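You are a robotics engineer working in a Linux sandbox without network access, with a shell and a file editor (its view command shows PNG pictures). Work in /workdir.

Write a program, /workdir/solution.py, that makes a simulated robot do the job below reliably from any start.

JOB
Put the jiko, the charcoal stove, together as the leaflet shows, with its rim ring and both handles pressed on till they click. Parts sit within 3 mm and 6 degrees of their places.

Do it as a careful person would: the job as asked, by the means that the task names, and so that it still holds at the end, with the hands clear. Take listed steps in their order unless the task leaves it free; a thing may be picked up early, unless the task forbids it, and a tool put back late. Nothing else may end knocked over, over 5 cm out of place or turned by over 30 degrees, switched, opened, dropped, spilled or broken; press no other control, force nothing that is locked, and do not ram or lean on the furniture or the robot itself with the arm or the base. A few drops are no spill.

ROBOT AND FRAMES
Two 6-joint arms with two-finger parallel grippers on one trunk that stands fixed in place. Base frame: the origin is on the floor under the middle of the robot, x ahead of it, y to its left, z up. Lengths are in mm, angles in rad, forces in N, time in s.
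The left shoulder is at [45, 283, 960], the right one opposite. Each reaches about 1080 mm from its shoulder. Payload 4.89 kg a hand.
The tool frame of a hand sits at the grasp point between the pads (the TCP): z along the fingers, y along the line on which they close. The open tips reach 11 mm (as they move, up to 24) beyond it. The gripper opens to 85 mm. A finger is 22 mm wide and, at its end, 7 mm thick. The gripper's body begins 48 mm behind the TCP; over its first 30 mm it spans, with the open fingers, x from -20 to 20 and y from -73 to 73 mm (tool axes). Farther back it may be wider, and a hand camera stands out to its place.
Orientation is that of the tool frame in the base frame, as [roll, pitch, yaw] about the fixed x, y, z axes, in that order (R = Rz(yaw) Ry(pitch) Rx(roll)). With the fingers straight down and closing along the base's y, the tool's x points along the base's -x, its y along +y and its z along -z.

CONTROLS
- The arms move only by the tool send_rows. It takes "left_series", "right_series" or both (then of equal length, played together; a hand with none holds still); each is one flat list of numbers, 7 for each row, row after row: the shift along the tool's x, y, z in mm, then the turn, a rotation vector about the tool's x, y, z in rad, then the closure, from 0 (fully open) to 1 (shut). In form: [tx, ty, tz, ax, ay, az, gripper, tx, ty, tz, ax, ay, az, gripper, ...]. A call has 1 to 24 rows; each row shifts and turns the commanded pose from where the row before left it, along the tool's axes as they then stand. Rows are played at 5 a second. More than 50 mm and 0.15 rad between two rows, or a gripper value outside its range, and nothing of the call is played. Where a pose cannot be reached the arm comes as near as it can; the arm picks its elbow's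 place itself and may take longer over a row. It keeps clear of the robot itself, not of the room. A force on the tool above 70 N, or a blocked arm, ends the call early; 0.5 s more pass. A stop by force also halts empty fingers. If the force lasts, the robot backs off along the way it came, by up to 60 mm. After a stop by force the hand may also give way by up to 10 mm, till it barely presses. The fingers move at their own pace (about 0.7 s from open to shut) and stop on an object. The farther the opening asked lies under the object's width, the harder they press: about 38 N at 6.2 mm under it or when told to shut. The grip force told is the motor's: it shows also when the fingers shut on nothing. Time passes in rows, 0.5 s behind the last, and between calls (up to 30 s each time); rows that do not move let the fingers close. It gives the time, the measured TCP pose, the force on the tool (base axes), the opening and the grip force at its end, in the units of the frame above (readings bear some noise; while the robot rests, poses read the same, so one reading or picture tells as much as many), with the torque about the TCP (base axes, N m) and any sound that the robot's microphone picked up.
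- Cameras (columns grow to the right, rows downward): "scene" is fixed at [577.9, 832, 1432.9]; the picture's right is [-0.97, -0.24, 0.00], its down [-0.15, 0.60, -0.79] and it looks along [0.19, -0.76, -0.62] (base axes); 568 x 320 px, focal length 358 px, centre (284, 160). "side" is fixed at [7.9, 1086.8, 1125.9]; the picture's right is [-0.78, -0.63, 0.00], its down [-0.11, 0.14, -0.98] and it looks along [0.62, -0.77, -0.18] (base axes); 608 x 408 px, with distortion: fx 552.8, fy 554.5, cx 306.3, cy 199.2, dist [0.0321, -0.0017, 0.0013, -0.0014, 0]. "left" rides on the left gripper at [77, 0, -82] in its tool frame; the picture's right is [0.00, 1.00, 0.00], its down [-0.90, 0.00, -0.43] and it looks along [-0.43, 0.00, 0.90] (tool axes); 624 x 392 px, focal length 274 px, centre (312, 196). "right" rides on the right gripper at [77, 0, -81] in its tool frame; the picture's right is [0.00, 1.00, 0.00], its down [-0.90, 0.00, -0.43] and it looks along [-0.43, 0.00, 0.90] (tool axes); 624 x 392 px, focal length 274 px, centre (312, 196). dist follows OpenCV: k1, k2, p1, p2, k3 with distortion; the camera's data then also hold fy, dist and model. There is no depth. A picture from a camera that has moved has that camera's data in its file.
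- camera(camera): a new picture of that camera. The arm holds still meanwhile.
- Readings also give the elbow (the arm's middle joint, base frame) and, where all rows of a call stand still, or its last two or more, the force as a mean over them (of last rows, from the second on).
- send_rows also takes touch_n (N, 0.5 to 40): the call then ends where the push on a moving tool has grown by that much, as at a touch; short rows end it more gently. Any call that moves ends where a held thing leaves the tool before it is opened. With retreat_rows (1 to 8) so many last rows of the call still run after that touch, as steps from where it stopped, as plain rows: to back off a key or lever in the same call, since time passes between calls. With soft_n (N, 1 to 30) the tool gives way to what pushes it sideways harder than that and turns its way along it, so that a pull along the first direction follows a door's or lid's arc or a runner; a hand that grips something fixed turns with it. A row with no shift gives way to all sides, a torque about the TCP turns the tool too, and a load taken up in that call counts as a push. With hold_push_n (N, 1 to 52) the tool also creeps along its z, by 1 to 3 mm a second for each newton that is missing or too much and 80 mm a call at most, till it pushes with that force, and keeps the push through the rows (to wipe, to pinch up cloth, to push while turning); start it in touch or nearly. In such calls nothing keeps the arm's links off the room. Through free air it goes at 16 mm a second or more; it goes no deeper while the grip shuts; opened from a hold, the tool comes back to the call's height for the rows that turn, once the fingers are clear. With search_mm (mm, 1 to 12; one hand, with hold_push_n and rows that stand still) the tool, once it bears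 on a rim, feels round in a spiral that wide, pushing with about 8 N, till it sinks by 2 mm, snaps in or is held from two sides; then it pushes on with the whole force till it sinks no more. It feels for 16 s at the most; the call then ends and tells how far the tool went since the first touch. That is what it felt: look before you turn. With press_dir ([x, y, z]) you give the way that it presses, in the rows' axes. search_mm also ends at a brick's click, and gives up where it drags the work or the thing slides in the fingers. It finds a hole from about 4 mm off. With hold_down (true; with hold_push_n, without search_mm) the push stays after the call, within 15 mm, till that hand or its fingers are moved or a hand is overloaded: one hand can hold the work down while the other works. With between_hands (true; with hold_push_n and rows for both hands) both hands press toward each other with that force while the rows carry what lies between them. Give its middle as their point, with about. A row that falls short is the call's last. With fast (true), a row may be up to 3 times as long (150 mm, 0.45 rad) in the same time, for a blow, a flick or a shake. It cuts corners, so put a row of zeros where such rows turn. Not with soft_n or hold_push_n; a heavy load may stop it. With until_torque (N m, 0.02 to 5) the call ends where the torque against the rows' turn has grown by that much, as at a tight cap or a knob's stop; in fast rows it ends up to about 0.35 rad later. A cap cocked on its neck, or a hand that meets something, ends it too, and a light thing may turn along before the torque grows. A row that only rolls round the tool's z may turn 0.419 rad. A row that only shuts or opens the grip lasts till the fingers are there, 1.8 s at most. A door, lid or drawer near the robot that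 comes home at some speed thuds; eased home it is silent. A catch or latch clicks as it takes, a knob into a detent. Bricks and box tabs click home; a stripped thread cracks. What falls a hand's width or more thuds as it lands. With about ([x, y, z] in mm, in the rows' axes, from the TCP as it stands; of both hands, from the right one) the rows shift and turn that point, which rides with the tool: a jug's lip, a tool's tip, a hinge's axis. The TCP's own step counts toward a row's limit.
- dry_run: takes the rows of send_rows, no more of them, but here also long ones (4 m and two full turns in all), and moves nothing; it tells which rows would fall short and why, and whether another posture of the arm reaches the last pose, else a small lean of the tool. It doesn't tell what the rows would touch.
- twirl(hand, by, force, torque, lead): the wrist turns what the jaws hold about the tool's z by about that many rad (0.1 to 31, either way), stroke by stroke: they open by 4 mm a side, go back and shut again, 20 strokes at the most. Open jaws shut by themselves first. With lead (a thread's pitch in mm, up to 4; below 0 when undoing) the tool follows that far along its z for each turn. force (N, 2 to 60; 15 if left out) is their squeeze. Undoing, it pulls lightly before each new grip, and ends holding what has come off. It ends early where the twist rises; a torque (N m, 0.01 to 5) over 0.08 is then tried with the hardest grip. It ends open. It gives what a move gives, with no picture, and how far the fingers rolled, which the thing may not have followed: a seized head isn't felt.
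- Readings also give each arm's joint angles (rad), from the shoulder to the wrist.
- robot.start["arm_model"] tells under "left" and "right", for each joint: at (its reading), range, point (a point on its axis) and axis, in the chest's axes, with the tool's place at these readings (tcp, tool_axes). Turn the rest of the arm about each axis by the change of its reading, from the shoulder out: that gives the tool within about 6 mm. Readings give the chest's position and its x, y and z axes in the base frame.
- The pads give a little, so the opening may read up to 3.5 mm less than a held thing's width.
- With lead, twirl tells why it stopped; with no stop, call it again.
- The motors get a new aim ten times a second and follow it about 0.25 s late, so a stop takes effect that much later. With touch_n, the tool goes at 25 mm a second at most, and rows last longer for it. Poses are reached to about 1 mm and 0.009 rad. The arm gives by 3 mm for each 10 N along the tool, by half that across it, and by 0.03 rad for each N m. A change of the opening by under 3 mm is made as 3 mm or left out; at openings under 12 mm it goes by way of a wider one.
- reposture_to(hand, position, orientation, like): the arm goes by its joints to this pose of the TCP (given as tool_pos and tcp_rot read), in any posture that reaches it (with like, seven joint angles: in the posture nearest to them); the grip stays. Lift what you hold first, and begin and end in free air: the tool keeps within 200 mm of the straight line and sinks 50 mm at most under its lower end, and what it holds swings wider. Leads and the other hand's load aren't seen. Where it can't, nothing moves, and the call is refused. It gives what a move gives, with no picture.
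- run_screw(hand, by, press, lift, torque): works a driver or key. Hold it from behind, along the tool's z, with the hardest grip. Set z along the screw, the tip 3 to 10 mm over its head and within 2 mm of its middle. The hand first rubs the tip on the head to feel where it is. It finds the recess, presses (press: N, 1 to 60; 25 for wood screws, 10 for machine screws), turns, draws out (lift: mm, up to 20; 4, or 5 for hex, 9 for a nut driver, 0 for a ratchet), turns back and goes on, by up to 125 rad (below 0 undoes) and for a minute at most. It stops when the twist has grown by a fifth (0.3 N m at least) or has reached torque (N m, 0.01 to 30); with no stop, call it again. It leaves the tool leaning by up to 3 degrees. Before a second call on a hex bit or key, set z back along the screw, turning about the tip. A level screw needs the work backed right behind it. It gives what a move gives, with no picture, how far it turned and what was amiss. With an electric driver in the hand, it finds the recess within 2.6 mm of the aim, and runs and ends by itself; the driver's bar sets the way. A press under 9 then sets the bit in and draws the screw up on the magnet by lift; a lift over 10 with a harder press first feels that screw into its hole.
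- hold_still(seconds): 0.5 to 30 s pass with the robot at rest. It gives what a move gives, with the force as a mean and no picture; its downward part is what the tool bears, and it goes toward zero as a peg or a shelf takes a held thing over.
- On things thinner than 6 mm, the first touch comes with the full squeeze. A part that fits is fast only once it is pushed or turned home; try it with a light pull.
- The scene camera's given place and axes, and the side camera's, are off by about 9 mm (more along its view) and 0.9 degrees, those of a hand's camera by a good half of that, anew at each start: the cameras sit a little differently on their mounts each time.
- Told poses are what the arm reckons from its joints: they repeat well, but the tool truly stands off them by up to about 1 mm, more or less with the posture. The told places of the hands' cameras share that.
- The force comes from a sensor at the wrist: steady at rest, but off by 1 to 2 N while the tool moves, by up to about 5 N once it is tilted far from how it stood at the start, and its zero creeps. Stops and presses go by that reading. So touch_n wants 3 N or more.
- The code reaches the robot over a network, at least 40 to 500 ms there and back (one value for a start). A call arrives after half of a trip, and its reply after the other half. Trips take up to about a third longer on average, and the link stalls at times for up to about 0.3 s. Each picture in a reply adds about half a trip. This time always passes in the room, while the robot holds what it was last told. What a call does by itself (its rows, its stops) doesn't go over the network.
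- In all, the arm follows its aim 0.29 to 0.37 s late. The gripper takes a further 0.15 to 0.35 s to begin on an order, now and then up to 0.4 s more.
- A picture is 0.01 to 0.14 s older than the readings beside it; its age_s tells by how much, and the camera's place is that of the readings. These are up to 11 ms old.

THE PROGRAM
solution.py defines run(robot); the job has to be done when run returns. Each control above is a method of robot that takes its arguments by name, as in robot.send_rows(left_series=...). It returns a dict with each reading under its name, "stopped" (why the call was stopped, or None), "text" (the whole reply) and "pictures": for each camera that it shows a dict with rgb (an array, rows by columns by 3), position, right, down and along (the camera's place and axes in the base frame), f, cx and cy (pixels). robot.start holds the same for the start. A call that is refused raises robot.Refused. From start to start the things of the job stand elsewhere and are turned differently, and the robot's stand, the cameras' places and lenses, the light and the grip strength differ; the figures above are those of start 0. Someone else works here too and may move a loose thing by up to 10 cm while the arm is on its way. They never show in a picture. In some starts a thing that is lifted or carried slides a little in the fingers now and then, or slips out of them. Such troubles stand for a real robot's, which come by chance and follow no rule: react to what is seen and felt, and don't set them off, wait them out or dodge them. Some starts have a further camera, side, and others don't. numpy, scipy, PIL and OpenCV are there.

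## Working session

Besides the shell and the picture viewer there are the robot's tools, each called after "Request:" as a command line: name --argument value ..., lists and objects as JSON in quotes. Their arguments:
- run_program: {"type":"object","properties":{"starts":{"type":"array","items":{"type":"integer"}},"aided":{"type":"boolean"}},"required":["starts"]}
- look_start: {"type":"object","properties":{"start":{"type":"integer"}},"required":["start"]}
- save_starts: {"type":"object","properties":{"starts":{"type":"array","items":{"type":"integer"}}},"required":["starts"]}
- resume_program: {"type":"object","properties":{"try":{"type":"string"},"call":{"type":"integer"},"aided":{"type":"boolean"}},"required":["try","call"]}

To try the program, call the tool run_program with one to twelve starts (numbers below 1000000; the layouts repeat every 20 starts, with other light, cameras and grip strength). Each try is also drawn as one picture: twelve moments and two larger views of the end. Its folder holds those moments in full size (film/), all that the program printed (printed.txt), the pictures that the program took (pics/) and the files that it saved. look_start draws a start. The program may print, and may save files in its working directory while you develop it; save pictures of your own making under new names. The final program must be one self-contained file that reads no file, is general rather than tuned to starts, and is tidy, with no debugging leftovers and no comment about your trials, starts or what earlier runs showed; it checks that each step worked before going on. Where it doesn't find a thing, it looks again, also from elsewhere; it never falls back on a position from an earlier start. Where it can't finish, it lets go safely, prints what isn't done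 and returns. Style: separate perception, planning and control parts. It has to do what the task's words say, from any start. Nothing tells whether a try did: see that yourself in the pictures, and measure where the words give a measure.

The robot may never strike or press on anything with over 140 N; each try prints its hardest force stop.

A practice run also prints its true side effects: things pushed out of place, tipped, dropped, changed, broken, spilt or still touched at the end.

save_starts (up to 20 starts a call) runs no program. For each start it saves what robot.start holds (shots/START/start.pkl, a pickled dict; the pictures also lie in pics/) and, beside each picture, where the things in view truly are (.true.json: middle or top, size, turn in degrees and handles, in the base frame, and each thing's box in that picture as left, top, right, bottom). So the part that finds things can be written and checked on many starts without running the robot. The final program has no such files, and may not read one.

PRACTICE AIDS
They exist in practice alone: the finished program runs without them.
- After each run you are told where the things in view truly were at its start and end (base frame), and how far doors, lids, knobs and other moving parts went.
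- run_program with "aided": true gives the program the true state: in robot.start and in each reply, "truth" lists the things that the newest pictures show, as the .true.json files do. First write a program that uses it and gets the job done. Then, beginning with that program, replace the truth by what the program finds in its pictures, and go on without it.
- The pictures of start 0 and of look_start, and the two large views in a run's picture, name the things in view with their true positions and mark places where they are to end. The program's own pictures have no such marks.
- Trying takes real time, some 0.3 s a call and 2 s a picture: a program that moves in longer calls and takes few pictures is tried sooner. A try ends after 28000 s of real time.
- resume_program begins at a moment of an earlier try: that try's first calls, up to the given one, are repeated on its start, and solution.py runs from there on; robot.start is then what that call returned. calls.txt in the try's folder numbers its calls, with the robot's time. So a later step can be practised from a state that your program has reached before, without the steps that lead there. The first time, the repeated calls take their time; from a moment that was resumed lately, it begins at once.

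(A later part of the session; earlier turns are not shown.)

Request:
run_program --starts '[1]' --aided true

```text
start 1: the program ran to its end; ended at 151 s after 109 calls; force stops 0; side effects: none; picture: runs/006_start1/film.png
truly, at the start (base frame, mm): jiko body middle [776.0, 44.0, 799.0], turned -97.0 degrees; ash pan middle [850.0, -442.0, 766.0], turned -160.0 degrees; clay liner middle [817.0, -228.0, 786.0], turned -85.0 degrees; iron grate middle [665.0, -211.0, 764.0], turned -85.0 degrees; pot rest middle [651.0, 431.0, 781.0], turned -83.0 degrees; pot rest middle [661.0, 344.0, 781.0], turned -83.0 degrees; pot rest middle [671.0, 258.0, 781.0], turned -83.0 degrees; rim ring middle [789.0, 420.0, 763.0], turned 0.0 degrees; wooden handle middle [629.0, -308.0, 756.0], turned 110.0 degrees; wooden handle middle [719.0, -381.0, 756.0], turned -70.0 degrees; liner board middle [771.0, -278.0, 756.0], turned -85.0 degrees; rim board middle [780.0, 362.0, 756.0], turned -83.0 degrees
truly, at the end (base frame, mm): jiko body middle [776.0, 44.0, 799.0], turned -97.0 degrees; ash pan middle [815.0, -530.0, 759.0], turned -166.0 degrees; clay liner middle [768.0, 45.0, 837.0], turned -83.0 degrees; iron grate middle [770.0, 45.0, 827.0], turned -82.0 degrees; pot rest middle [651.0, 431.0, 780.0], turned -83.0 degrees; pot rest middle [661.0, 345.0, 780.0], turned -83.0 degrees; pot rest middle [671.0, 258.0, 780.0], turned -83.0 degrees; rim ring middle [769.0, 45.0, 865.0], turned 0.0 degrees; wooden handle middle [629.0, -308.0, 756.0], turned 110.0 degrees; wooden handle middle [719.0, -381.0, 756.0], turned -70.0 degrees; liner board middle [771.0, -278.0, 756.0], turned -85.0 degrees; leaflet middle [1140.0, 37.0,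 873.0], turned -86.0 degrees
5.0, 865.0], 0.0, 0)]
move left [769.1 130.3 938. ] err [-0.2 -0.6 -0.5] [-0.09 -0.    0.09] t 125.6
    left [769.0, 129.6, 937.8] F [-0.1, 0.1, -0.3] T [-0.02, -0.03, 0.0] w 0.0 29.0  []
move left [769.1 129.8 921.5] err [0.3 0.4 0.1] [ 0.21 -0.17 -0.32] t 128.6
STOP stopped in row 6 (left hand): the force on the tool changed by as much as was asked; the commanded pose now lies on the row's line, as far along as the tool got
move left [769.1 129.8 899.5] err [-0.7 -0.4  3.9] [ 0.21 -0.11  0.21] t 130.6
    left [768.4, 129.4, 903.4] F [0.0, -0.2, 0.8] T [-0.01, 0.03, 0.0] w 0.0 25.6 stopped in row 6 (left hand): the force on the tool changed by as much []
    left [768.4, 129.4, 903.2] F [-0.5, -0.2, 3.6] T [0.03, 0.01, 0.0] w 0.0 25.5  []
    left [768.4, 129.8, 902.2] F [-0.8, 0.4, 5.7] T [0.03, 0.04, -0.02] w 0.0 26.0  []
    left [768.4, 129.9, 901.7] F [-1.3, 0.4, 9.0] T [0.02, 0.07, -0.02] w 0.0 25.8  []
    left [768.4, 129.9, 901.7] F [-2.2, 0.4, 13.5] T [0.02, 0.09, -0.02] w 0.0 26.3  []
    left [768.5, 129.9, 901.7] F [-3.1, 0.7, 17.3] T [0.04, 0.11, -0.04] w 0.0 25.4  []
    left [768.4, 129.8, 901.7] F [-3.8, 1.3, 21.1] T [0.02, 0.15, -0.04] w 0.0 25.4  []
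[([769.0, 45.0, 865.0], 0.0, 1)]
move left [769.1 129.8 921.5] err [ -0.3   0.1 -11.1] [-0.09  0.4   0.09] t 137.8
move left [769.1 -40.2 921.5] err [-0.8  0.1  0. ] [ 0.03 -0.11 -0.21] t 139.6
STOP stopped in row 6 (left hand): the force on the tool changed by as much as was asked; the commanded pose now lies on the row's line, as far along as the tool got
move left [769.1 -40.2 899.5] err [ 0.1 -0.4  4.1] [-0.09 -0.11 -0.21] t 141.7
    left [769.2, -40.6, 903.6] F [0.2, 0.0, 0.9] T [0.03, -0.01, 0.01] w 0.0 25.9 stopped in row 6 (left hand): the force on the tool changed by as much []
    left [769.1, -40.7, 903.4] F [-0.3, 0.0, 3.3] T [0.03, -0.01, 0.01] w 0.0 25.9  []
    left [769.4, -40.8, 902.7] F [-0.9, -1.6, 5.6] T [-0.03, 0.02, 0.04] w 0.0 26.4  []
    left [769.4, -40.9, 901.8] F [-0.8, 0.2, 7.6] T [0.01, 0.03, 0.02] w 0.0 25.8  []
    left [769.4, -40.9, 901.8] F [-2.0, -1.1, 10.6] T [0.02, 0.09, 0.03] w 0.0 25.8  []
    left [769.5, -40.9, 901.8] F [-2.7, -0.6, 14.2] T [0.0, 0.11, 0.04] w 0.0 25.5  []
    left [769.5, -40.9, 901.7] F [-3.0, -0.3, 17.7] T [0.03, 0.18, 0.05] w 0.0 25.5  []
[([769.0, 45.0, 865.0], 0.0, 1)]
move left [769.1 -40.2 921.5] err [ -0.2   0.7 -11.1] [0.49 0.4  0.32] t 148.9
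move left [ 769.1  -40.2 1001.5] err [0.2 0.4 0.6] [ 0.09 -0.11 -0.32] t 150.3
```

```bash
cd /workdir/runs/006_start1; cat printed.txt | grep -v '^mount'| sed 's/stopped in row.*/STOPPED/; s/^STOP .*//' | cut -c1-200 | grep -v '^$'
```

```text
move left [ 560  400 1050] err [-0.4 -0.3 -0.1] [-0.21  0.   -0.02] t 1.6
    right [626.4, -189.6, 1076.4] F [0.6, 0.1, 0.0] T [-0.02, 0.08, 0.0] w 32.7 0.0  []
move right [ 823.1 -371.9  903.4] err [ 0.3 -0.2 -0.1] [-0.09  0.1  -0.09] t 6.6
move right [ 823.1 -371.9  823.4] err [ 0.  -0.4  0.3] [-0.09  0.1   0.14] t 7.8
move right [ 823.1 -371.9  823.4] err [ 0.2  0.5 -0.1] [-0.09  0.1   0.14] t 8.8
move right [ 823.1 -371.9  823.4] err [-0.1 -0.5 -0.1] [ 0.31 -0.17 -0.38] t 9.8
move right [ 823.1 -371.9  783.4] err [-0.4  0.1 -0. ] [-0.09  0.1   0.08] t 12.2
    right [822.7, -371.8, 783.4] F [0.0, -0.8, 1.0] T [0.12, -0.01, 0.05] w 32.7 0.1  []
    right [822.7, -371.7, 783.4] F [0.1, -0.8, 1.1] T [0.13, -0.01, 0.04] w 0.0 29.0  []
move right [ 823.1 -371.9  823.4] err [-0.5 -0.1 -0.1] [-0.09  0.1   0.08] t 16.1
    right [822.6, -372.0, 823.3] F [-0.1, -0.5, 0.7] T [0.1, -0.02, 0.01] w 0.0 29.0  []
    right [822.6, -371.9, 823.5] F [-0.2, -0.5, 0.9] T [0.1, -0.04, 0.01] w 0.0 28.9  []
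move right [ 823.1 -371.9  913.4] err [-0.1 -0.3 -0.5] [ 0.4  -0.25  0.05] t 19.3
move right [496.9  76.3 926.1] err [-0.2  0.1 -1.5] [-0.57  0.01 -0.12] t 22.9
move right [496.9  76.3 776.1] err [1.2 1.3 0. ] [ 0.07 -0.12 -0.05] t 24.5
move right [496.9  76.3 776.1] err [-0.1 -0.4  0. ] [ 0.07 -0.12 -0.05] t 25.5
move right [496.9  76.3 776.1] err [ 0.  -0.4  0. ] [ 0.33  0.19 -0.09] t 26.5
[([815.0, -530.0, 759.0], -166.0, 0)]
move right [516.7  74.  776.1] err [-0.7  0.3 -0.1] [ 0.07 -0.12  0.41] t 28.6
    right [516.0, 74.3, 776.0] F [-0.5, 0.3, -0.2] T [-0.04, -0.1, 0.0] w 0.0 28.7  []
move right [551.5  70.  776.1] err [ 0.4 -0.2 -0.2] [-0.35  0.1  -0.04] t 30.9
    right [551.9, 69.8, 775.9] F [-0.7, 0.0, -0.2] T [0.01, -0.12, 0.02] w 0.0 28.7  []
move right [601.2  64.2 776.1] err [-0.2 -0.1 -0.1] [ 0.07 -0.12 -0.05] t 33.7
    right [601.0, 64.1, 776.0] F [-0.7, 0.1, -0.4] T [-0.03, -0.14, 0.0] w 0.0 29.3  []
move right [631.   60.8 776.1] err [ 0.3  0.1 -0.3] [ 0.07 -0.12 -0.05] t 35.7
    right [631.3, 60.9, 775.8] F [-1.0, 0.0, -0.2] T [-0.01, -0.16, 0.0] w 0.0 28.8  []
move right [643.9  59.3 776.1] err [-0.5  0.1 -0.5] [-0.14  0.48 -0.04] t 37.0
    right [643.4, 59.4, 775.6] F [-0.8, 0.1, -0.7] T [-0.02, -0.17, 0.0] w 0.0 29.2  []
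    right [644.1, 59.1, 775.7] F [-0.8, 0.0, -0.5] T [-0.02, -0.15, 0.02] w 31.9 0.0  []
[([815.0, -530.0, 759.0], -166.0, 0)]
[([776.0, 44.0, 799.0], -97.0, 0)]
move right [620.5  62.  831.4] err [-0.9  0.1 -0. ] [ 0.07 -0.18 -0.05] t 40.3
move right [620.5  62.  961.4] err [-0.2 -0.2 -0.2] [ 0.07 -0.18 -0.05] t 41.9
    right [620.4, 61.8, 961.4] F [-0.5, 0.4, -0.5] T [-0.08, -0.11, -0.04] w 35.0 0.1  []
move right [ 817.  -307.6  918.3] err [ 0.1  0.2 -0.3] [-0.11  0.29  0.21] t 46.3
move right [ 817.  -319.6  856.4] err [-0.2 -0.4 -0.4] [ 0.3  -0.   -0.32] t 47.5
move right [ 817.  -307.6  818.3] err [ 0.1 -0.   0.8] [-0.22  0.17  0.21] t 49.9
    right [817.1, -307.6, 819.1] F [0.3, 0.6, -0.8] T [-0.06, 0.04, 0.02] w 35.0 0.2  []
    right [817.0, -307.9, 818.4] F [0.7, -0.9, -0.9] T [-0.32, 0.24, -0.04] w 15.6 35.7  []
move right [ 817.  -307.6  948.3] err [ 0.6 -2.1  0.6] [0.3  0.   0.21] t 54.8
    right [817.6, -309.7, 948.9] F [-0.1, 0.8, -7.5] T [-0.58, -0.03, -0.03] w 15.6 36.0  []
move right [769.1 -34.8 948.8] err [ 0.7 -0.2  2. ] [0.58 0.   0.09] t 58.0
    right [769.8, -35.0, 950.8] F [0.0, 0.7, -7.7] T [-0.6, 0.0, 0.0] w 15.6 35.5  []
move right [769.1 -34.8 883.8] err [-0.5 -0.2  0.1] [ 0.01 -0.   -0.02] t 59.2
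move right [769.1 -34.8 883.8] err [-0.3 -0.1  0. ] [ 0.01 -0.   -0.02] t 60.2
move right [769.1 -34.8 883.8] err [ 1.   0.4 -0.1] [ 0.01 -0.   -0.02] t 61.2
[([768.0, 48.0, 853.0], -84.0, 1)]
move right [769.1 -34.8 864.8] err [ 0.6  0.3 15.7] [-0.11  0.   -0.03] t 62.7
    right [769.7, -34.5, 880.5] F [0.3, 1.1, -5.3] T [-0.62, -0.01, 0.01] w 15.6 35.5 STOPPED
    right [769.7, -34.5, 880.5] F [0.1, 0.8, -6.3] T [-0.66, 0.01, 0.01] w 15.6 35.9  []
[([768.0, 48.0, 850.0], -84.0, 1)]
    right [770.0, -32.3, 881.2] F [0.2, 5.5, -2.2] T [-0.04, 0.07, 0.03] w 25.5 0.1  []
move right [769.1 -49.8 916.5] err [-0.6 -1.5 -0.2] [0.01 0.   0.02] t 67.2
[([768.0, 45.0, 837.0], -83.0, 0)]
move right [769.1 -34.8 968.8] err [ 0.2  0.2 -1. ] [-0.11  0.   -0.09] t 68.5
    right [769.6, -34.6, 968.4] F [0.1, 0.9, -1.0] T [-0.1, 0.03, -0.01] w 33.8 0.1  []
move right [ 665.5 -211.3  961.5] err [-0.8 -0.1  0.2] [ 0.32  0.11 -0.09] t 72.3
move right [ 665.5 -211.3  811.5] err [ 0.6 -0.8  0.8] [-0.49  0.   -0.09] t 73.9
move right [ 665.5 -211.3  811.5] err [-0.2  0.1 -0.7] [ 0.21  0.11 -0.09] t 74.9
move right [ 665.5 -211.3  811.5] err [-0.1  0.2  0.6] [ 0.02 -0.29 -0.09] t 75.9
move right [ 665.5 -211.3  781.5] err [-0.3 -0.7 -0.5] [-0.21  0.29  0.32] t 78.0
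    right [665.2, -212.0, 781.0] F [-0.3, 0.4, 0.8] T [-0.07, -0.08, 0.02] w 33.8 0.1  []
    right [665.2, -211.8, 781.0] F [-0.3, 1.2, 0.5] T [0.01, -0.06, 0.02] w 16.0 36.0  []
move right [ 665.5 -211.3  931.5] err [-0.2 -0.3 -0.2] [-0.21 -0.06 -0.21] t 81.5
move right [769.1  44.8 934. ] err [-0.1  0.3  1.2] [ 0.09 -0.11 -0.21] t 83.7
move right [769.1  44.8 859. ] err [0.1 0.  0.1] [ 0.09 -0.23  0.32] t 84.9
move right [769.1  44.8 859. ] err [ 0.   0.  -0.9] [-0.09  0.4  -0.15] t 86.1
move right [769.1  44.8 859. ] err [0.1 0.1 0.8] [ 0.21 -0.29 -0.09] t 87.1
move right [769.1  44.8 840. ] err [0.5 0.1 5.8] [-0.09 -0.17 -0.09] t 88.7
    right [769.6, 44.9, 845.8] F [-0.7, 0.5, -0.9] T [-0.08, -0.06, 0.0] w 15.6 36.0 STOPPED
    right [769.6, 44.9, 845.8] F [-0.2, 0.1, 0.4] T [0.0, -0.04, 0.01] w 25.1 0.0  []
move right [769.1  44.8 964. ] err [-0.4 -0.4  0.3] [0.21 0.23 0.38] t 92.3
[([770.0, 45.0, 827.0], -82.0, 0)]
move right [ 600 -350 1000] err [-0.8  1.1  1.6] [0.02 0.11 0.03] t 95.5
    left [559.5, 399.7, 1049.8] F [0.1, 0.0, 0.0] T [0.03, 0.01, 0.0] w 42.9 0.2  []
move left [789.  505.5 887.5] err [ 0.2 -0.1  0. ] [-0.09  0.11  0.02] t 99.9
move left [789.  505.5 817.5] err [ 0.  -0.1  0. ] [0.03 0.   0.02] t 101.1
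move left [789.  505.5 817.5] err [-0.1  0.1  0.2] [0.03 0.   0.02] t 102.0
move left [789.  505.5 817.5] err [-0.1  0.1  0.2] [0.03 0.   0.02] t 103.0
move left [789.  505.5 787.5] err [ 0.2  0.2 -0.3] [0.03 0.   0.02] t 105.0
    left [789.2, 505.7, 787.2] F [-0.2, 0.0, -0.1] T [0.01, -0.02, 0.01] w 42.9 0.1  []
    left [789.1, 505.7, 787.2] F [-0.1, 0.1, -0.3] T [0.1, -0.1, -0.01] w 23.9 35.6  []
move left [789.  505.5 937.5] err [0.1 0.2 0. ] [-0.09 -0.17  0.03] t 109.7
    left [789.1, 505.7, 937.5] F [-0.3, 0.2, -2.5] T [0.13, -0.05, -0.01] w 23.9 36.1  []
    left [789.1, 505.8, 937.3] F [-0.2, 0.2, -2.6] T [0.14, -0.02, -0.01] w 23.9 36.1  []
move left [769.1 130.3 938. ] err [-0.7  0.5 -0.7] [-0.09 -0.    0.02] t 114.3
move left [769.1 130.3 918. ] err [ 0.1  0.  -0.1] [-0.09  0.11  0.09] t 115.3
move left [769.1 130.3 918. ] err [0.1 0.  0.4] [0.21 0.11 0.09] t 116.2
move left [769.1 130.3 918. ] err [-0.1  0.1  0.2] [ 0.21 -0.17 -0.38] t 117.2
[([769.0, 45.0, 895.0], 0.0, 0)]
move left [769.1 130.3 885. ] err [0.  0.3 4.1] [-0.09  0.17  0.09] t 120.6
    left [769.1, 130.6, 889.1] F [-0.1, 0.1, 0.7] T [0.16, -0.01, -0.02] w 23.9 35.9 STOPPED
[([769.0, 45.0, 866.0], 0.0, 0)]
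    left [769.0, 130.6, 889.1] F [0.2, 0.0, 0.4] T [0.13, 0.04, 0.0] w 23.9 36.2  []
    left [769.0, 130.6, 889.2] F [0.2, 0.2, 0.0] T [-0.03, 0.04, 0.0] w 28.5 0.0  []
[([769.0, 45.0, 865.0], 0.0, 0)]
move left [769.1 130.3 938. ] err [-0.2 -0.6 -0.5] [-0.09 -0.    0.09] t 125.6
    left [769.0, 129.6, 937.8] F [-0.1, 0.1, -0.3] T [-0.02, -0.03, 0.0] w 0.0 29.0  []
move left [769.1 129.8 921.5] err [0.3 0.4 0.1] [ 0.21 -0.17 -0.32] t 128.6
move left [769.1 129.8 899.5] err [-0.7 -0.4  3.9] [ 0.21 -0.11  0.21] t 130.6
    left [768.4, 129.4, 903.4] F [0.0, -0.2, 0.8] T [-0.01, 0.03, 0.0] w 0.0 25.6 STOPPED
    left [768.4, 129.4, 903.2] F [-0.5, -0.2, 3.6] T [0.03, 0.01, 0.0] w 0.0 25.5  []
    left [768.4, 129.8, 902.2] F [-0.8, 0.4, 5.7] T [0.03, 0.04, -0.02] w 0.0 26.0  []
    left [768.4, 129.9, 901.7] F [-1.3, 0.4, 9.0] T [0.02, 0.07, -0.02] w 0.0 25.8  []
    left [768.4, 129.9, 901.7] F [-2.2, 0.4, 13.5] T [0.02, 0.09, -0.02] w 0.0 26.3  []
    left [768.5, 129.9, 901.7] F [-3.1, 0.7, 17.3] T [0.04, 0.11, -0.04] w 0.0 25.4  []
    left [768.4, 129.8, 901.7] F [-3.8, 1.3, 21.1] T [0.02, 0.15, -0.04] w 0.0 25.4  []
[([769.0, 45.0, 865.0], 0.0, 1)]
move left [769.1 129.8 921.5] err [ -0.3   0.1 -11.1] [-0.09  0.4   0.09] t 137.8
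move left [769.1 -40.2 921.5] err [-0.8  0.1  0. ] [ 0.03 -0.11 -0.21] t 139.6
move left [769.1 -40.2 899.5] err [ 0.1 -0.4  4.1] [-0.09 -0.11 -0.21] t 141.7
    left [769.2, -40.6, 903.6] F [0.2, 0.0, 0.9] T [0.03, -0.01, 0.01] w 0.0 25.9 STOPPED
    left [769.1, -40.7, 903.4] F [-0.3, 0.0, 3.3] T [0.03, -0.01, 0.01] w 0.0 25.9  []
    left [769.4, -40.8, 902.7] F [-0.9, -1.6, 5.6] T [-0.03, 0.02, 0.04] w 0.0 26.4  []
    left [769.4, -40.9, 901.8] F [-0.8, 0.2, 7.6] T [0.01, 0.03, 0.02] w 0.0 25.8  []
    left [769.4, -40.9, 901.8] F [-2.0, -1.1, 10.6] T [0.02, 0.09, 0.03] w 0.0 25.8  []
    left [769.5, -40.9, 901.8] F [-2.7, -0.6, 14.2] T [0.0, 0.11, 0.04] w 0.0 25.5  []
    left [769.5, -40.9, 901.7] F [-3.0, -0.3, 17.7] T [0.03, 0.18, 0.05] w 0.0 25.5  []
[([769.0, 45.0, 865.0], 0.0, 1)]
move left [769.1 -40.2 921.5] err [ -0.2   0.7 -11.1] [0.49 0.4  0.32] t 148.9
move left [ 769.1  -40.2 1001.5] err [0.2 0.4 0.6] [ 0.09 -0.11 -0.32] t 150.3
```

```bash
cd /workdir && ls -la . dev src runs && cat src/10_geometry.py
```

```text
.:
total 27316
drwxr-xr-x  8 agent agent    4096 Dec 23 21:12 .
drwxr-xr-x 22 root  root     4096 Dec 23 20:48 ..
drwxr-xr-x  2 agent agent    4096 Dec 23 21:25 dev
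-rw-r--r--  1 agent agent 2055540 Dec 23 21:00 leaf0_big.png
-rw-r--r--  1 agent agent 2019747 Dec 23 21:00 leaf1_big.png
-rw-r--r--  1 agent agent 2899136 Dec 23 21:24 m.png
-rw-r--r--  1 agent agent 3162026 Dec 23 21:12 m1.png
-rw-r--r--  1 agent agent 2622676 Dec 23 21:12 m2.png
-rw-r--r--  1 agent agent    1003 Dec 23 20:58 ov.py
-rw-r--r--  1 agent agent 3670326 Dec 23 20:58 ov0.png
-rw-r--r--  1 agent agent 2411202 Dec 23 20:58 ov1.png
drwxr-xr-x  2 agent agent    4096 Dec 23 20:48 pics
drwxr-xr-x  7 agent agent    4096 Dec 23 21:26 runs
drwxr-xr-x 22 agent agent    4096 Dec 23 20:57 shots
-rw-r--r--  1 agent agent    6860 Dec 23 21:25 solution.py
drwxr-xr-x  2 agent agent    4096 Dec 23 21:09 src
drwxr-xr-x  3 agent agent    4096 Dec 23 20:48 start0
-rw-r--r--  1 agent agent 2770782 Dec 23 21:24 t1.png
-rw-r--r--  1 agent agent 2770599 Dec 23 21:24 t2.png
-rw-r--r--  1 agent agent  897831 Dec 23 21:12 t3.png
-rw-r--r--  1 agent agent  814533 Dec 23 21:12 t4.png
-rw-r--r--  1 agent agent  877615 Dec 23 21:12 t5.png
-rw-r--r--  1 agent agent  929788 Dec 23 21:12 t6.png

dev:
total 88
drwxr-xr-x 2 agent agent 4096 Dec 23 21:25 .
drwxr-xr-x 8 agent agent 4096 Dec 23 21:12 ..
-rw-r--r-- 1 agent agent  390 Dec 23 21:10 C.pkl
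-rw-r--r-- 1 agent agent 1355 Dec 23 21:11 P.pkl
-rw-r--r-- 1 agent agent 1353 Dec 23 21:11 P2.pkl
-rw-r--r-- 1 agent agent 1737 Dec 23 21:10 ba.py
-rw-r--r-- 1 agent agent 3727 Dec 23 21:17 base.py
-rw-r--r-- 1 agent agent  544 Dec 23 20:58 e1.py
-rw-r--r-- 1 agent agent 1894 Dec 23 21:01 e2.py
-rw-r--r-- 1 agent agent 2235 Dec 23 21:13 e3.py
-rw-r--r-- 1 agent agent 1278 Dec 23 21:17 e4.py
-rw-r--r-- 1 agent agent 3133 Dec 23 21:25 e5.py
-rw-r--r-- 1 agent agent  823 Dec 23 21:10 g1.py
-rw-r--r-- 1 agent agent 1602 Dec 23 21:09 g2.py
-rw-r--r-- 1 agent agent  661 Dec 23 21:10 g3.py
-rw-r--r-- 1 agent agent 1825 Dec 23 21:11 g4.py
-rw-r--r-- 1 agent agent 2365 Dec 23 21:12 g5.py
-rw-r--r-- 1 agent agent 1359 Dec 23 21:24 g6.py
-rw-r--r-- 1 agent agent 5176 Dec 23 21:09 geofit.py
-rw-r--r-- 1 agent agent  118 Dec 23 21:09 head.py
-rw-r--r-- 1 agent agent 1036 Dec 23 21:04 mont.py

runs:
total 28
drwxr-xr-x 7 agent agent 4096 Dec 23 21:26 .
drwxr-xr-x 8 agent agent 4096 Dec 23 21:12 ..
drwxr-xr-x 4 agent agent 4096 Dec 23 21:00 002_start0
drwxr-xr-x 4 agent agent 4096 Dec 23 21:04 003_start1
drwxr-xr-x 4 agent agent 4096 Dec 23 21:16 004_start1
drwxr-xr-x 4 agent agent 4096 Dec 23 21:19 005_start1
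drwxr-xr-x 4 agent agent 4096 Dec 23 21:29 006_start1

src:
total 20
drwxr-xr-x 2 agent agent  4096 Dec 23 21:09 .
drwxr-xr-x 8 agent agent  4096 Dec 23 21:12 ..
-rw-r--r-- 1 agent agent 10023 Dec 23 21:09 10_geometry.py
# =====================================================================================
# Geometry: poses (4 x 4 matrices, mm) and solids
# =====================================================================================

X, Y, Z = np.eye(3)


def unit(v):
    v = np.asarray(v, float)
    return v / np.maximum(np.linalg.norm(v, axis=-1, keepdims=True), 1e-12)


def pose(position=(0, 0, 0), rotation=None):
    t = np.eye(4)
    t[:3, 3] = position
    if rotation is not None:
        t[:3, :3] = rotation
    return t


def shift(x=0.0, y=0.0, z=0.0):
    return pose((x, y, z))


def turn(axis, degrees):
    return pose(rotation=cv2.Rodrigues(unit(axis) * np.radians(degrees))[0])


def twist(v):
    """The pose of a shift (mm) and a rotation vector (rad), given as six numbers."""
    return pose(v[:3], cv2.Rodrigues(np.asarray(v[3:], float))[0])


def untwist(t):
    return np.r_[t[:3, 3], Rotation.from_matrix(t[:3, :3]).as_rotvec()]


def frame(position, z, x):
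    """The pose with this z axis whose x axis is as near to x as it can be."""
    z = unit(z)
    x = unit(np.asarray(x, float) - z * np.dot(x, z))
    return pose(position, np.column_stack([x, np.cross(z, x), z]))


def inv(t):
    return pose(-t[:3, :3].T @ t[:3, 3], t[:3, :3].T)


def apply(t, points):
    return np.asarray(points, float) @ t[:3, :3].T + t[:3, 3]


def heading(degrees):
    return np.array([np.cos(np.radians(degrees)), np.sin(np.radians(degrees)), 0.0])


def bearing(v):
    return np.degrees(np.arctan2(v[1], v[0]))


def wrap(degrees):
    return (degrees + 180.0) % 360.0 - 180.0


def angle_between(a, b):
    return np.degrees(np.arccos(np.clip(np.dot(unit(a), unit(b)), -1, 1)))


def gap(a, b):
    """How far two poses are apart: (mm, degrees)."""
    d = untwist(inv(a) @ b)
    return np.linalg.norm(d[:3]), np.degrees(np.linalg.norm(d[3:]))


def blend(a, b, s):
    return a @ twist(untwist(inv(a) @ b) * s)


def along_line(a, b, spacing):
    n = max(1, int(np.linalg.norm(b - a) / spacing + 0.4))
    points = a + np.outer((np.arange(n) + 0.5) / n, b - a)
    return points, np.tile(unit(b - a), (n, 1))


class Solid:
    """A solid made from a plane outline (one or more closed loops), placed in its part."""

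    def __init__(self, loops, place, tint):
        loops = [np.asarray(loop, float) for loop in loops]
        self.a = np.concatenate(loops)
        self.b = np.concatenate([np.roll(loop, -1, axis=0) for loop in loops])
        self.place = np.eye(4) if place is None else place
        self.back = inv(self.place)
        self.tint = tint

    def encloses(self, q):
        a, b = self.a, self.b
        rise = np.where(b[:, 1] == a[:, 1], 1e-9, b[:, 1] - a[:, 1])
        spans = (a[:, 1] > q[:, 1:]) != (b[:, 1] > q[:, 1:])
        left = q[:, :1] < a[:, 0] + (q[:, 1:] - a[:, 1]) * (b[:, 0] - a[:, 0]) / rise
        return (spans & left).sum(axis=1) % 2 == 1

    def outline_distance(self, q):
        side = self.b - self.a
        offset = q[:, None] - self.a
        s = np.clip((offset * side).sum(axis=2) / (side * side).sum(axis=1), 0, 1)
        d = np.sqrt(((offset - s[..., None] * side) ** 2).sum(axis=2).min(axis=1))
        return np.where(self.encloses(q), -d, d)


class Prism(Solid):
    """An outline in x, y drawn out along z."""

    def __init__(self, loops, z0, z1, place=None, tint=None):
        super().__init__(loops, place, tint)
        self.z0, self.z1 = z0, z1
        self.low, self.high = np.r_[self.a.min(axis=0), z0], np.r_[self.a.max(axis=0), z1]

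    def edges(self, eye, spacing):
        lines = []
        for a, b in zip(self.a, self.b):
            lines += [(np.r_[a, z], np.r_[b, z]) for z in (self.z0, self.z1)]
            lines.append((np.r_[a, self.z0], np.r_[a, self.z1]))
        return [along_line(a, b, spacing) for a, b in lines]

    def first_hit(self, eye, rays):
        side, offset = self.b - self.a, self.a - eye[:2]
        det = rays[:, :1] * side[:, 1] - rays[:, 1:2] * side[:, 0]
        det = np.where(np.abs(det) < 1e-12, 1e-12, det)
        t = (offset[:, 0] * side[:, 1] - offset[:, 1] * side[:, 0]) / det
        s = (offset[:, 0] * rays[:, 1:2] - offset[:, 1] * rays[:, :1]) / det
        z = eye[2] + t * rays[:, 2:]
        first = np.where((t > 0) & (s >= 0) & (s <= 1) & (z >= self.z0) & (z <= self.z1), t, np.inf).min(axis=1)
        for level in (self.z0, self.z1):
            t = (level - eye[2]) / np.where(np.abs(rays[:, 2]) < 1e-12, 1e-12, rays[:, 2])
            hit = (t > 0) & self.encloses(eye[:2] + t[:, None] * rays[:, :2])
            first = np.minimum(first, np.where(hit, t, np.inf))
        return first

    def distance(self, p):
        d = self.outline_distance(p[:, :2])
        h = np.maximum(self.z0 - p[:, 2], p[:, 2] - self.z1)
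        return np.minimum(np.maximum(d, h), 0) + np.hypot(np.maximum(d, 0), np.maximum(h, 0))


class Lathe(Solid):
    """An outline in radius, z turned about z."""

    def __init__(self, profile, place=None, tint=None):
        super().__init__([profile], place, tint)
        radius = self.a[:, 0].max()
        self.low = np.array([-radius, -radius, self.a[:, 1].min()])
        self.high = np.array([radius, radius, self.a[:, 1].max()])

    def edges(self, eye, spacing):
        found = []
        for (r0, z0), (r1, z1) in zip(self.a, self.b):
            if r0 <= 0:
                continue
            phi = np.linspace(0, 2 * np.pi, max(8, int(2 * np.pi * r0 / spacing)), endpoint=False)
            c, s = np.cos(phi), np.sin(phi)
            found.append((np.column_stack([r0 * c, r0 * s, np.full_like(c, z0)]), np.column_stack([-s, c, 0 * c])))
            if r1 > 0 and abs(z1 - z0) > 3:
                grazing = (r0 + (r1 - r0) * (eye[2] - z0) / (z1 - z0)) / max(np.hypot(eye[0], eye[1]), 1e-9)
                if abs(grazing) < 1:
                    for sign in (-1, 1):
                        out = heading(bearing(eye) + sign * np.degrees(np.arccos(grazing)))
                        found.append(along_line(out * r0 + Z * z0, out * r1 + Z * z1, spacing))
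        return found

    def first_hit(self, eye, rays):
        first = np.full(len(rays), np.inf)
        flat = rays[:, 0] ** 2 + rays[:, 1] ** 2
        mixed = rays[:, :2] @ eye[:2]
        start = eye[:2] @ eye[:2]
        for (r0, z0), (r1, z1) in zip(self.a, self.b):
            if abs(z1 - z0) < 1e-6:
                t = (z0 - eye[2]) / np.where(np.abs(rays[:, 2]) < 1e-12, 1e-12, rays[:, 2])
                r2 = flat * t * t + 2 * mixed * t + start
                hit = (t > 0) & (r2 >= min(r0, r1) ** 2) & (r2 <= max(r0, r1) ** 2)
                first = np.minimum(first, np.where(hit, t, np.inf))
            elif r0 + r1 > 0:
                slope = (r1 - r0) / (z1 - z0)
                r, dr = r0 + slope * (eye[2] - z0), slope * rays[:, 2]
                qa, qb, qc = flat - dr * dr, mixed - r * dr, start - r * r
                qa = np.where(np.abs(qa) < 1e-12, 1e-12, qa)
                square = qb * qb - qa * qc
                for sign in (-1, 1):
                    t = (-qb + sign * np.sqrt(np.maximum(square, 0))) / qa
                    z = eye[2] + t * rays[:, 2]
                    hit = (square > 1e-3 * np.abs(qa)) & (t > 0) & (z >= min(z0, z1)) & (z <= max(z0, z1))
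                    first = np.minimum(first, np.where(hit, t, np.inf))
        return first

    def distance(self, p):
        return self.outline_distance(np.column_stack([np.hypot(p[:, 0], p[:, 1]), p[:, 2]]))


def rectangle(x0, x1, y0, y1):
    return [(x0, y0), (x1, y0), (x1, y1), (x0, y1)]


def centred(width, length):
    return rectangle(-width / 2, width / 2, -length / 2, length / 2)


def box(x0, x1, y0, y1, z0, z1, place=None, tint=None):
    return Prism([rectangle(x0, x1, y0, y1)], z0, z1, place, tint)


def rod(radius, z0, z1, place=None, tint=None):
    return Lathe([(-radius, z0), (radius, z0), (radius, z1), (-radius, z1)], place, tint)


class Shape:
    """A rigid thing: a union of solids."""

    def __init__(self, *solids):
        self.solids = solids
        corners = np.concatenate([apply(s.place, list(itertools.product(*zip(s.low, s.high)))) for s in solids])
        self.low, self.high = corners.min(axis=0), corners.max(axis=0)
        self.middle = (self.low + self.high) / 2
        self.radius = np.linalg.norm(self.high - self.low) / 2

    def edges(self, eye, spacing):
        """Points and directions of all creases and of the outline as seen from the eye."""
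        points, tangents = [], []
        for solid in self.solids:
            for p, t in solid.edges(apply(solid.back, eye), spacing):
                points.append(apply(solid.place, p))
                tangents.append(t @ solid.place[:3, :3].T)
        return np.concatenate(points), np.concatenate(tangents)

    def cast(self, eye, rays):
        """For unit rays from the eye: the distance to the first hit and the solid hit (-1: none)."""
        first, which = np.full(len(rays), np.inf), np.full(len(rays), -1)
        for i, solid in enumerate(self.solids):
            start, local = apply(solid.back, eye), rays @ solid.place[:3, :3]
            to_middle = (solid.low + solid.high) / 2 - start
            near = np.flatnonzero(to_middle @ to_middle - (local @ to_middle) ** 2
                                  <= ((solid.high - solid.low) ** 2).sum() / 4)
            if len(near):
                t = solid.first_hit(start, local[near])
                nearer = t < first[near]
                first[near[nearer]], which[near[nearer]] = t[nearer], i
        return first, which

    def distance(self, points, far=30.0):
        """Signed distance of points from the surface; `far` for all that are farther away."""
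        d = np.full(len(points), far)
        for solid in self.solids:
            p = apply(solid.back, points)
            near = np.flatnonzero(((p > solid.low - far) & (p < solid.high + far)).all(axis=1))
            if len(near):
                d[near] = np.minimum(d[near], solid.distance(p[near]))
        return d
```

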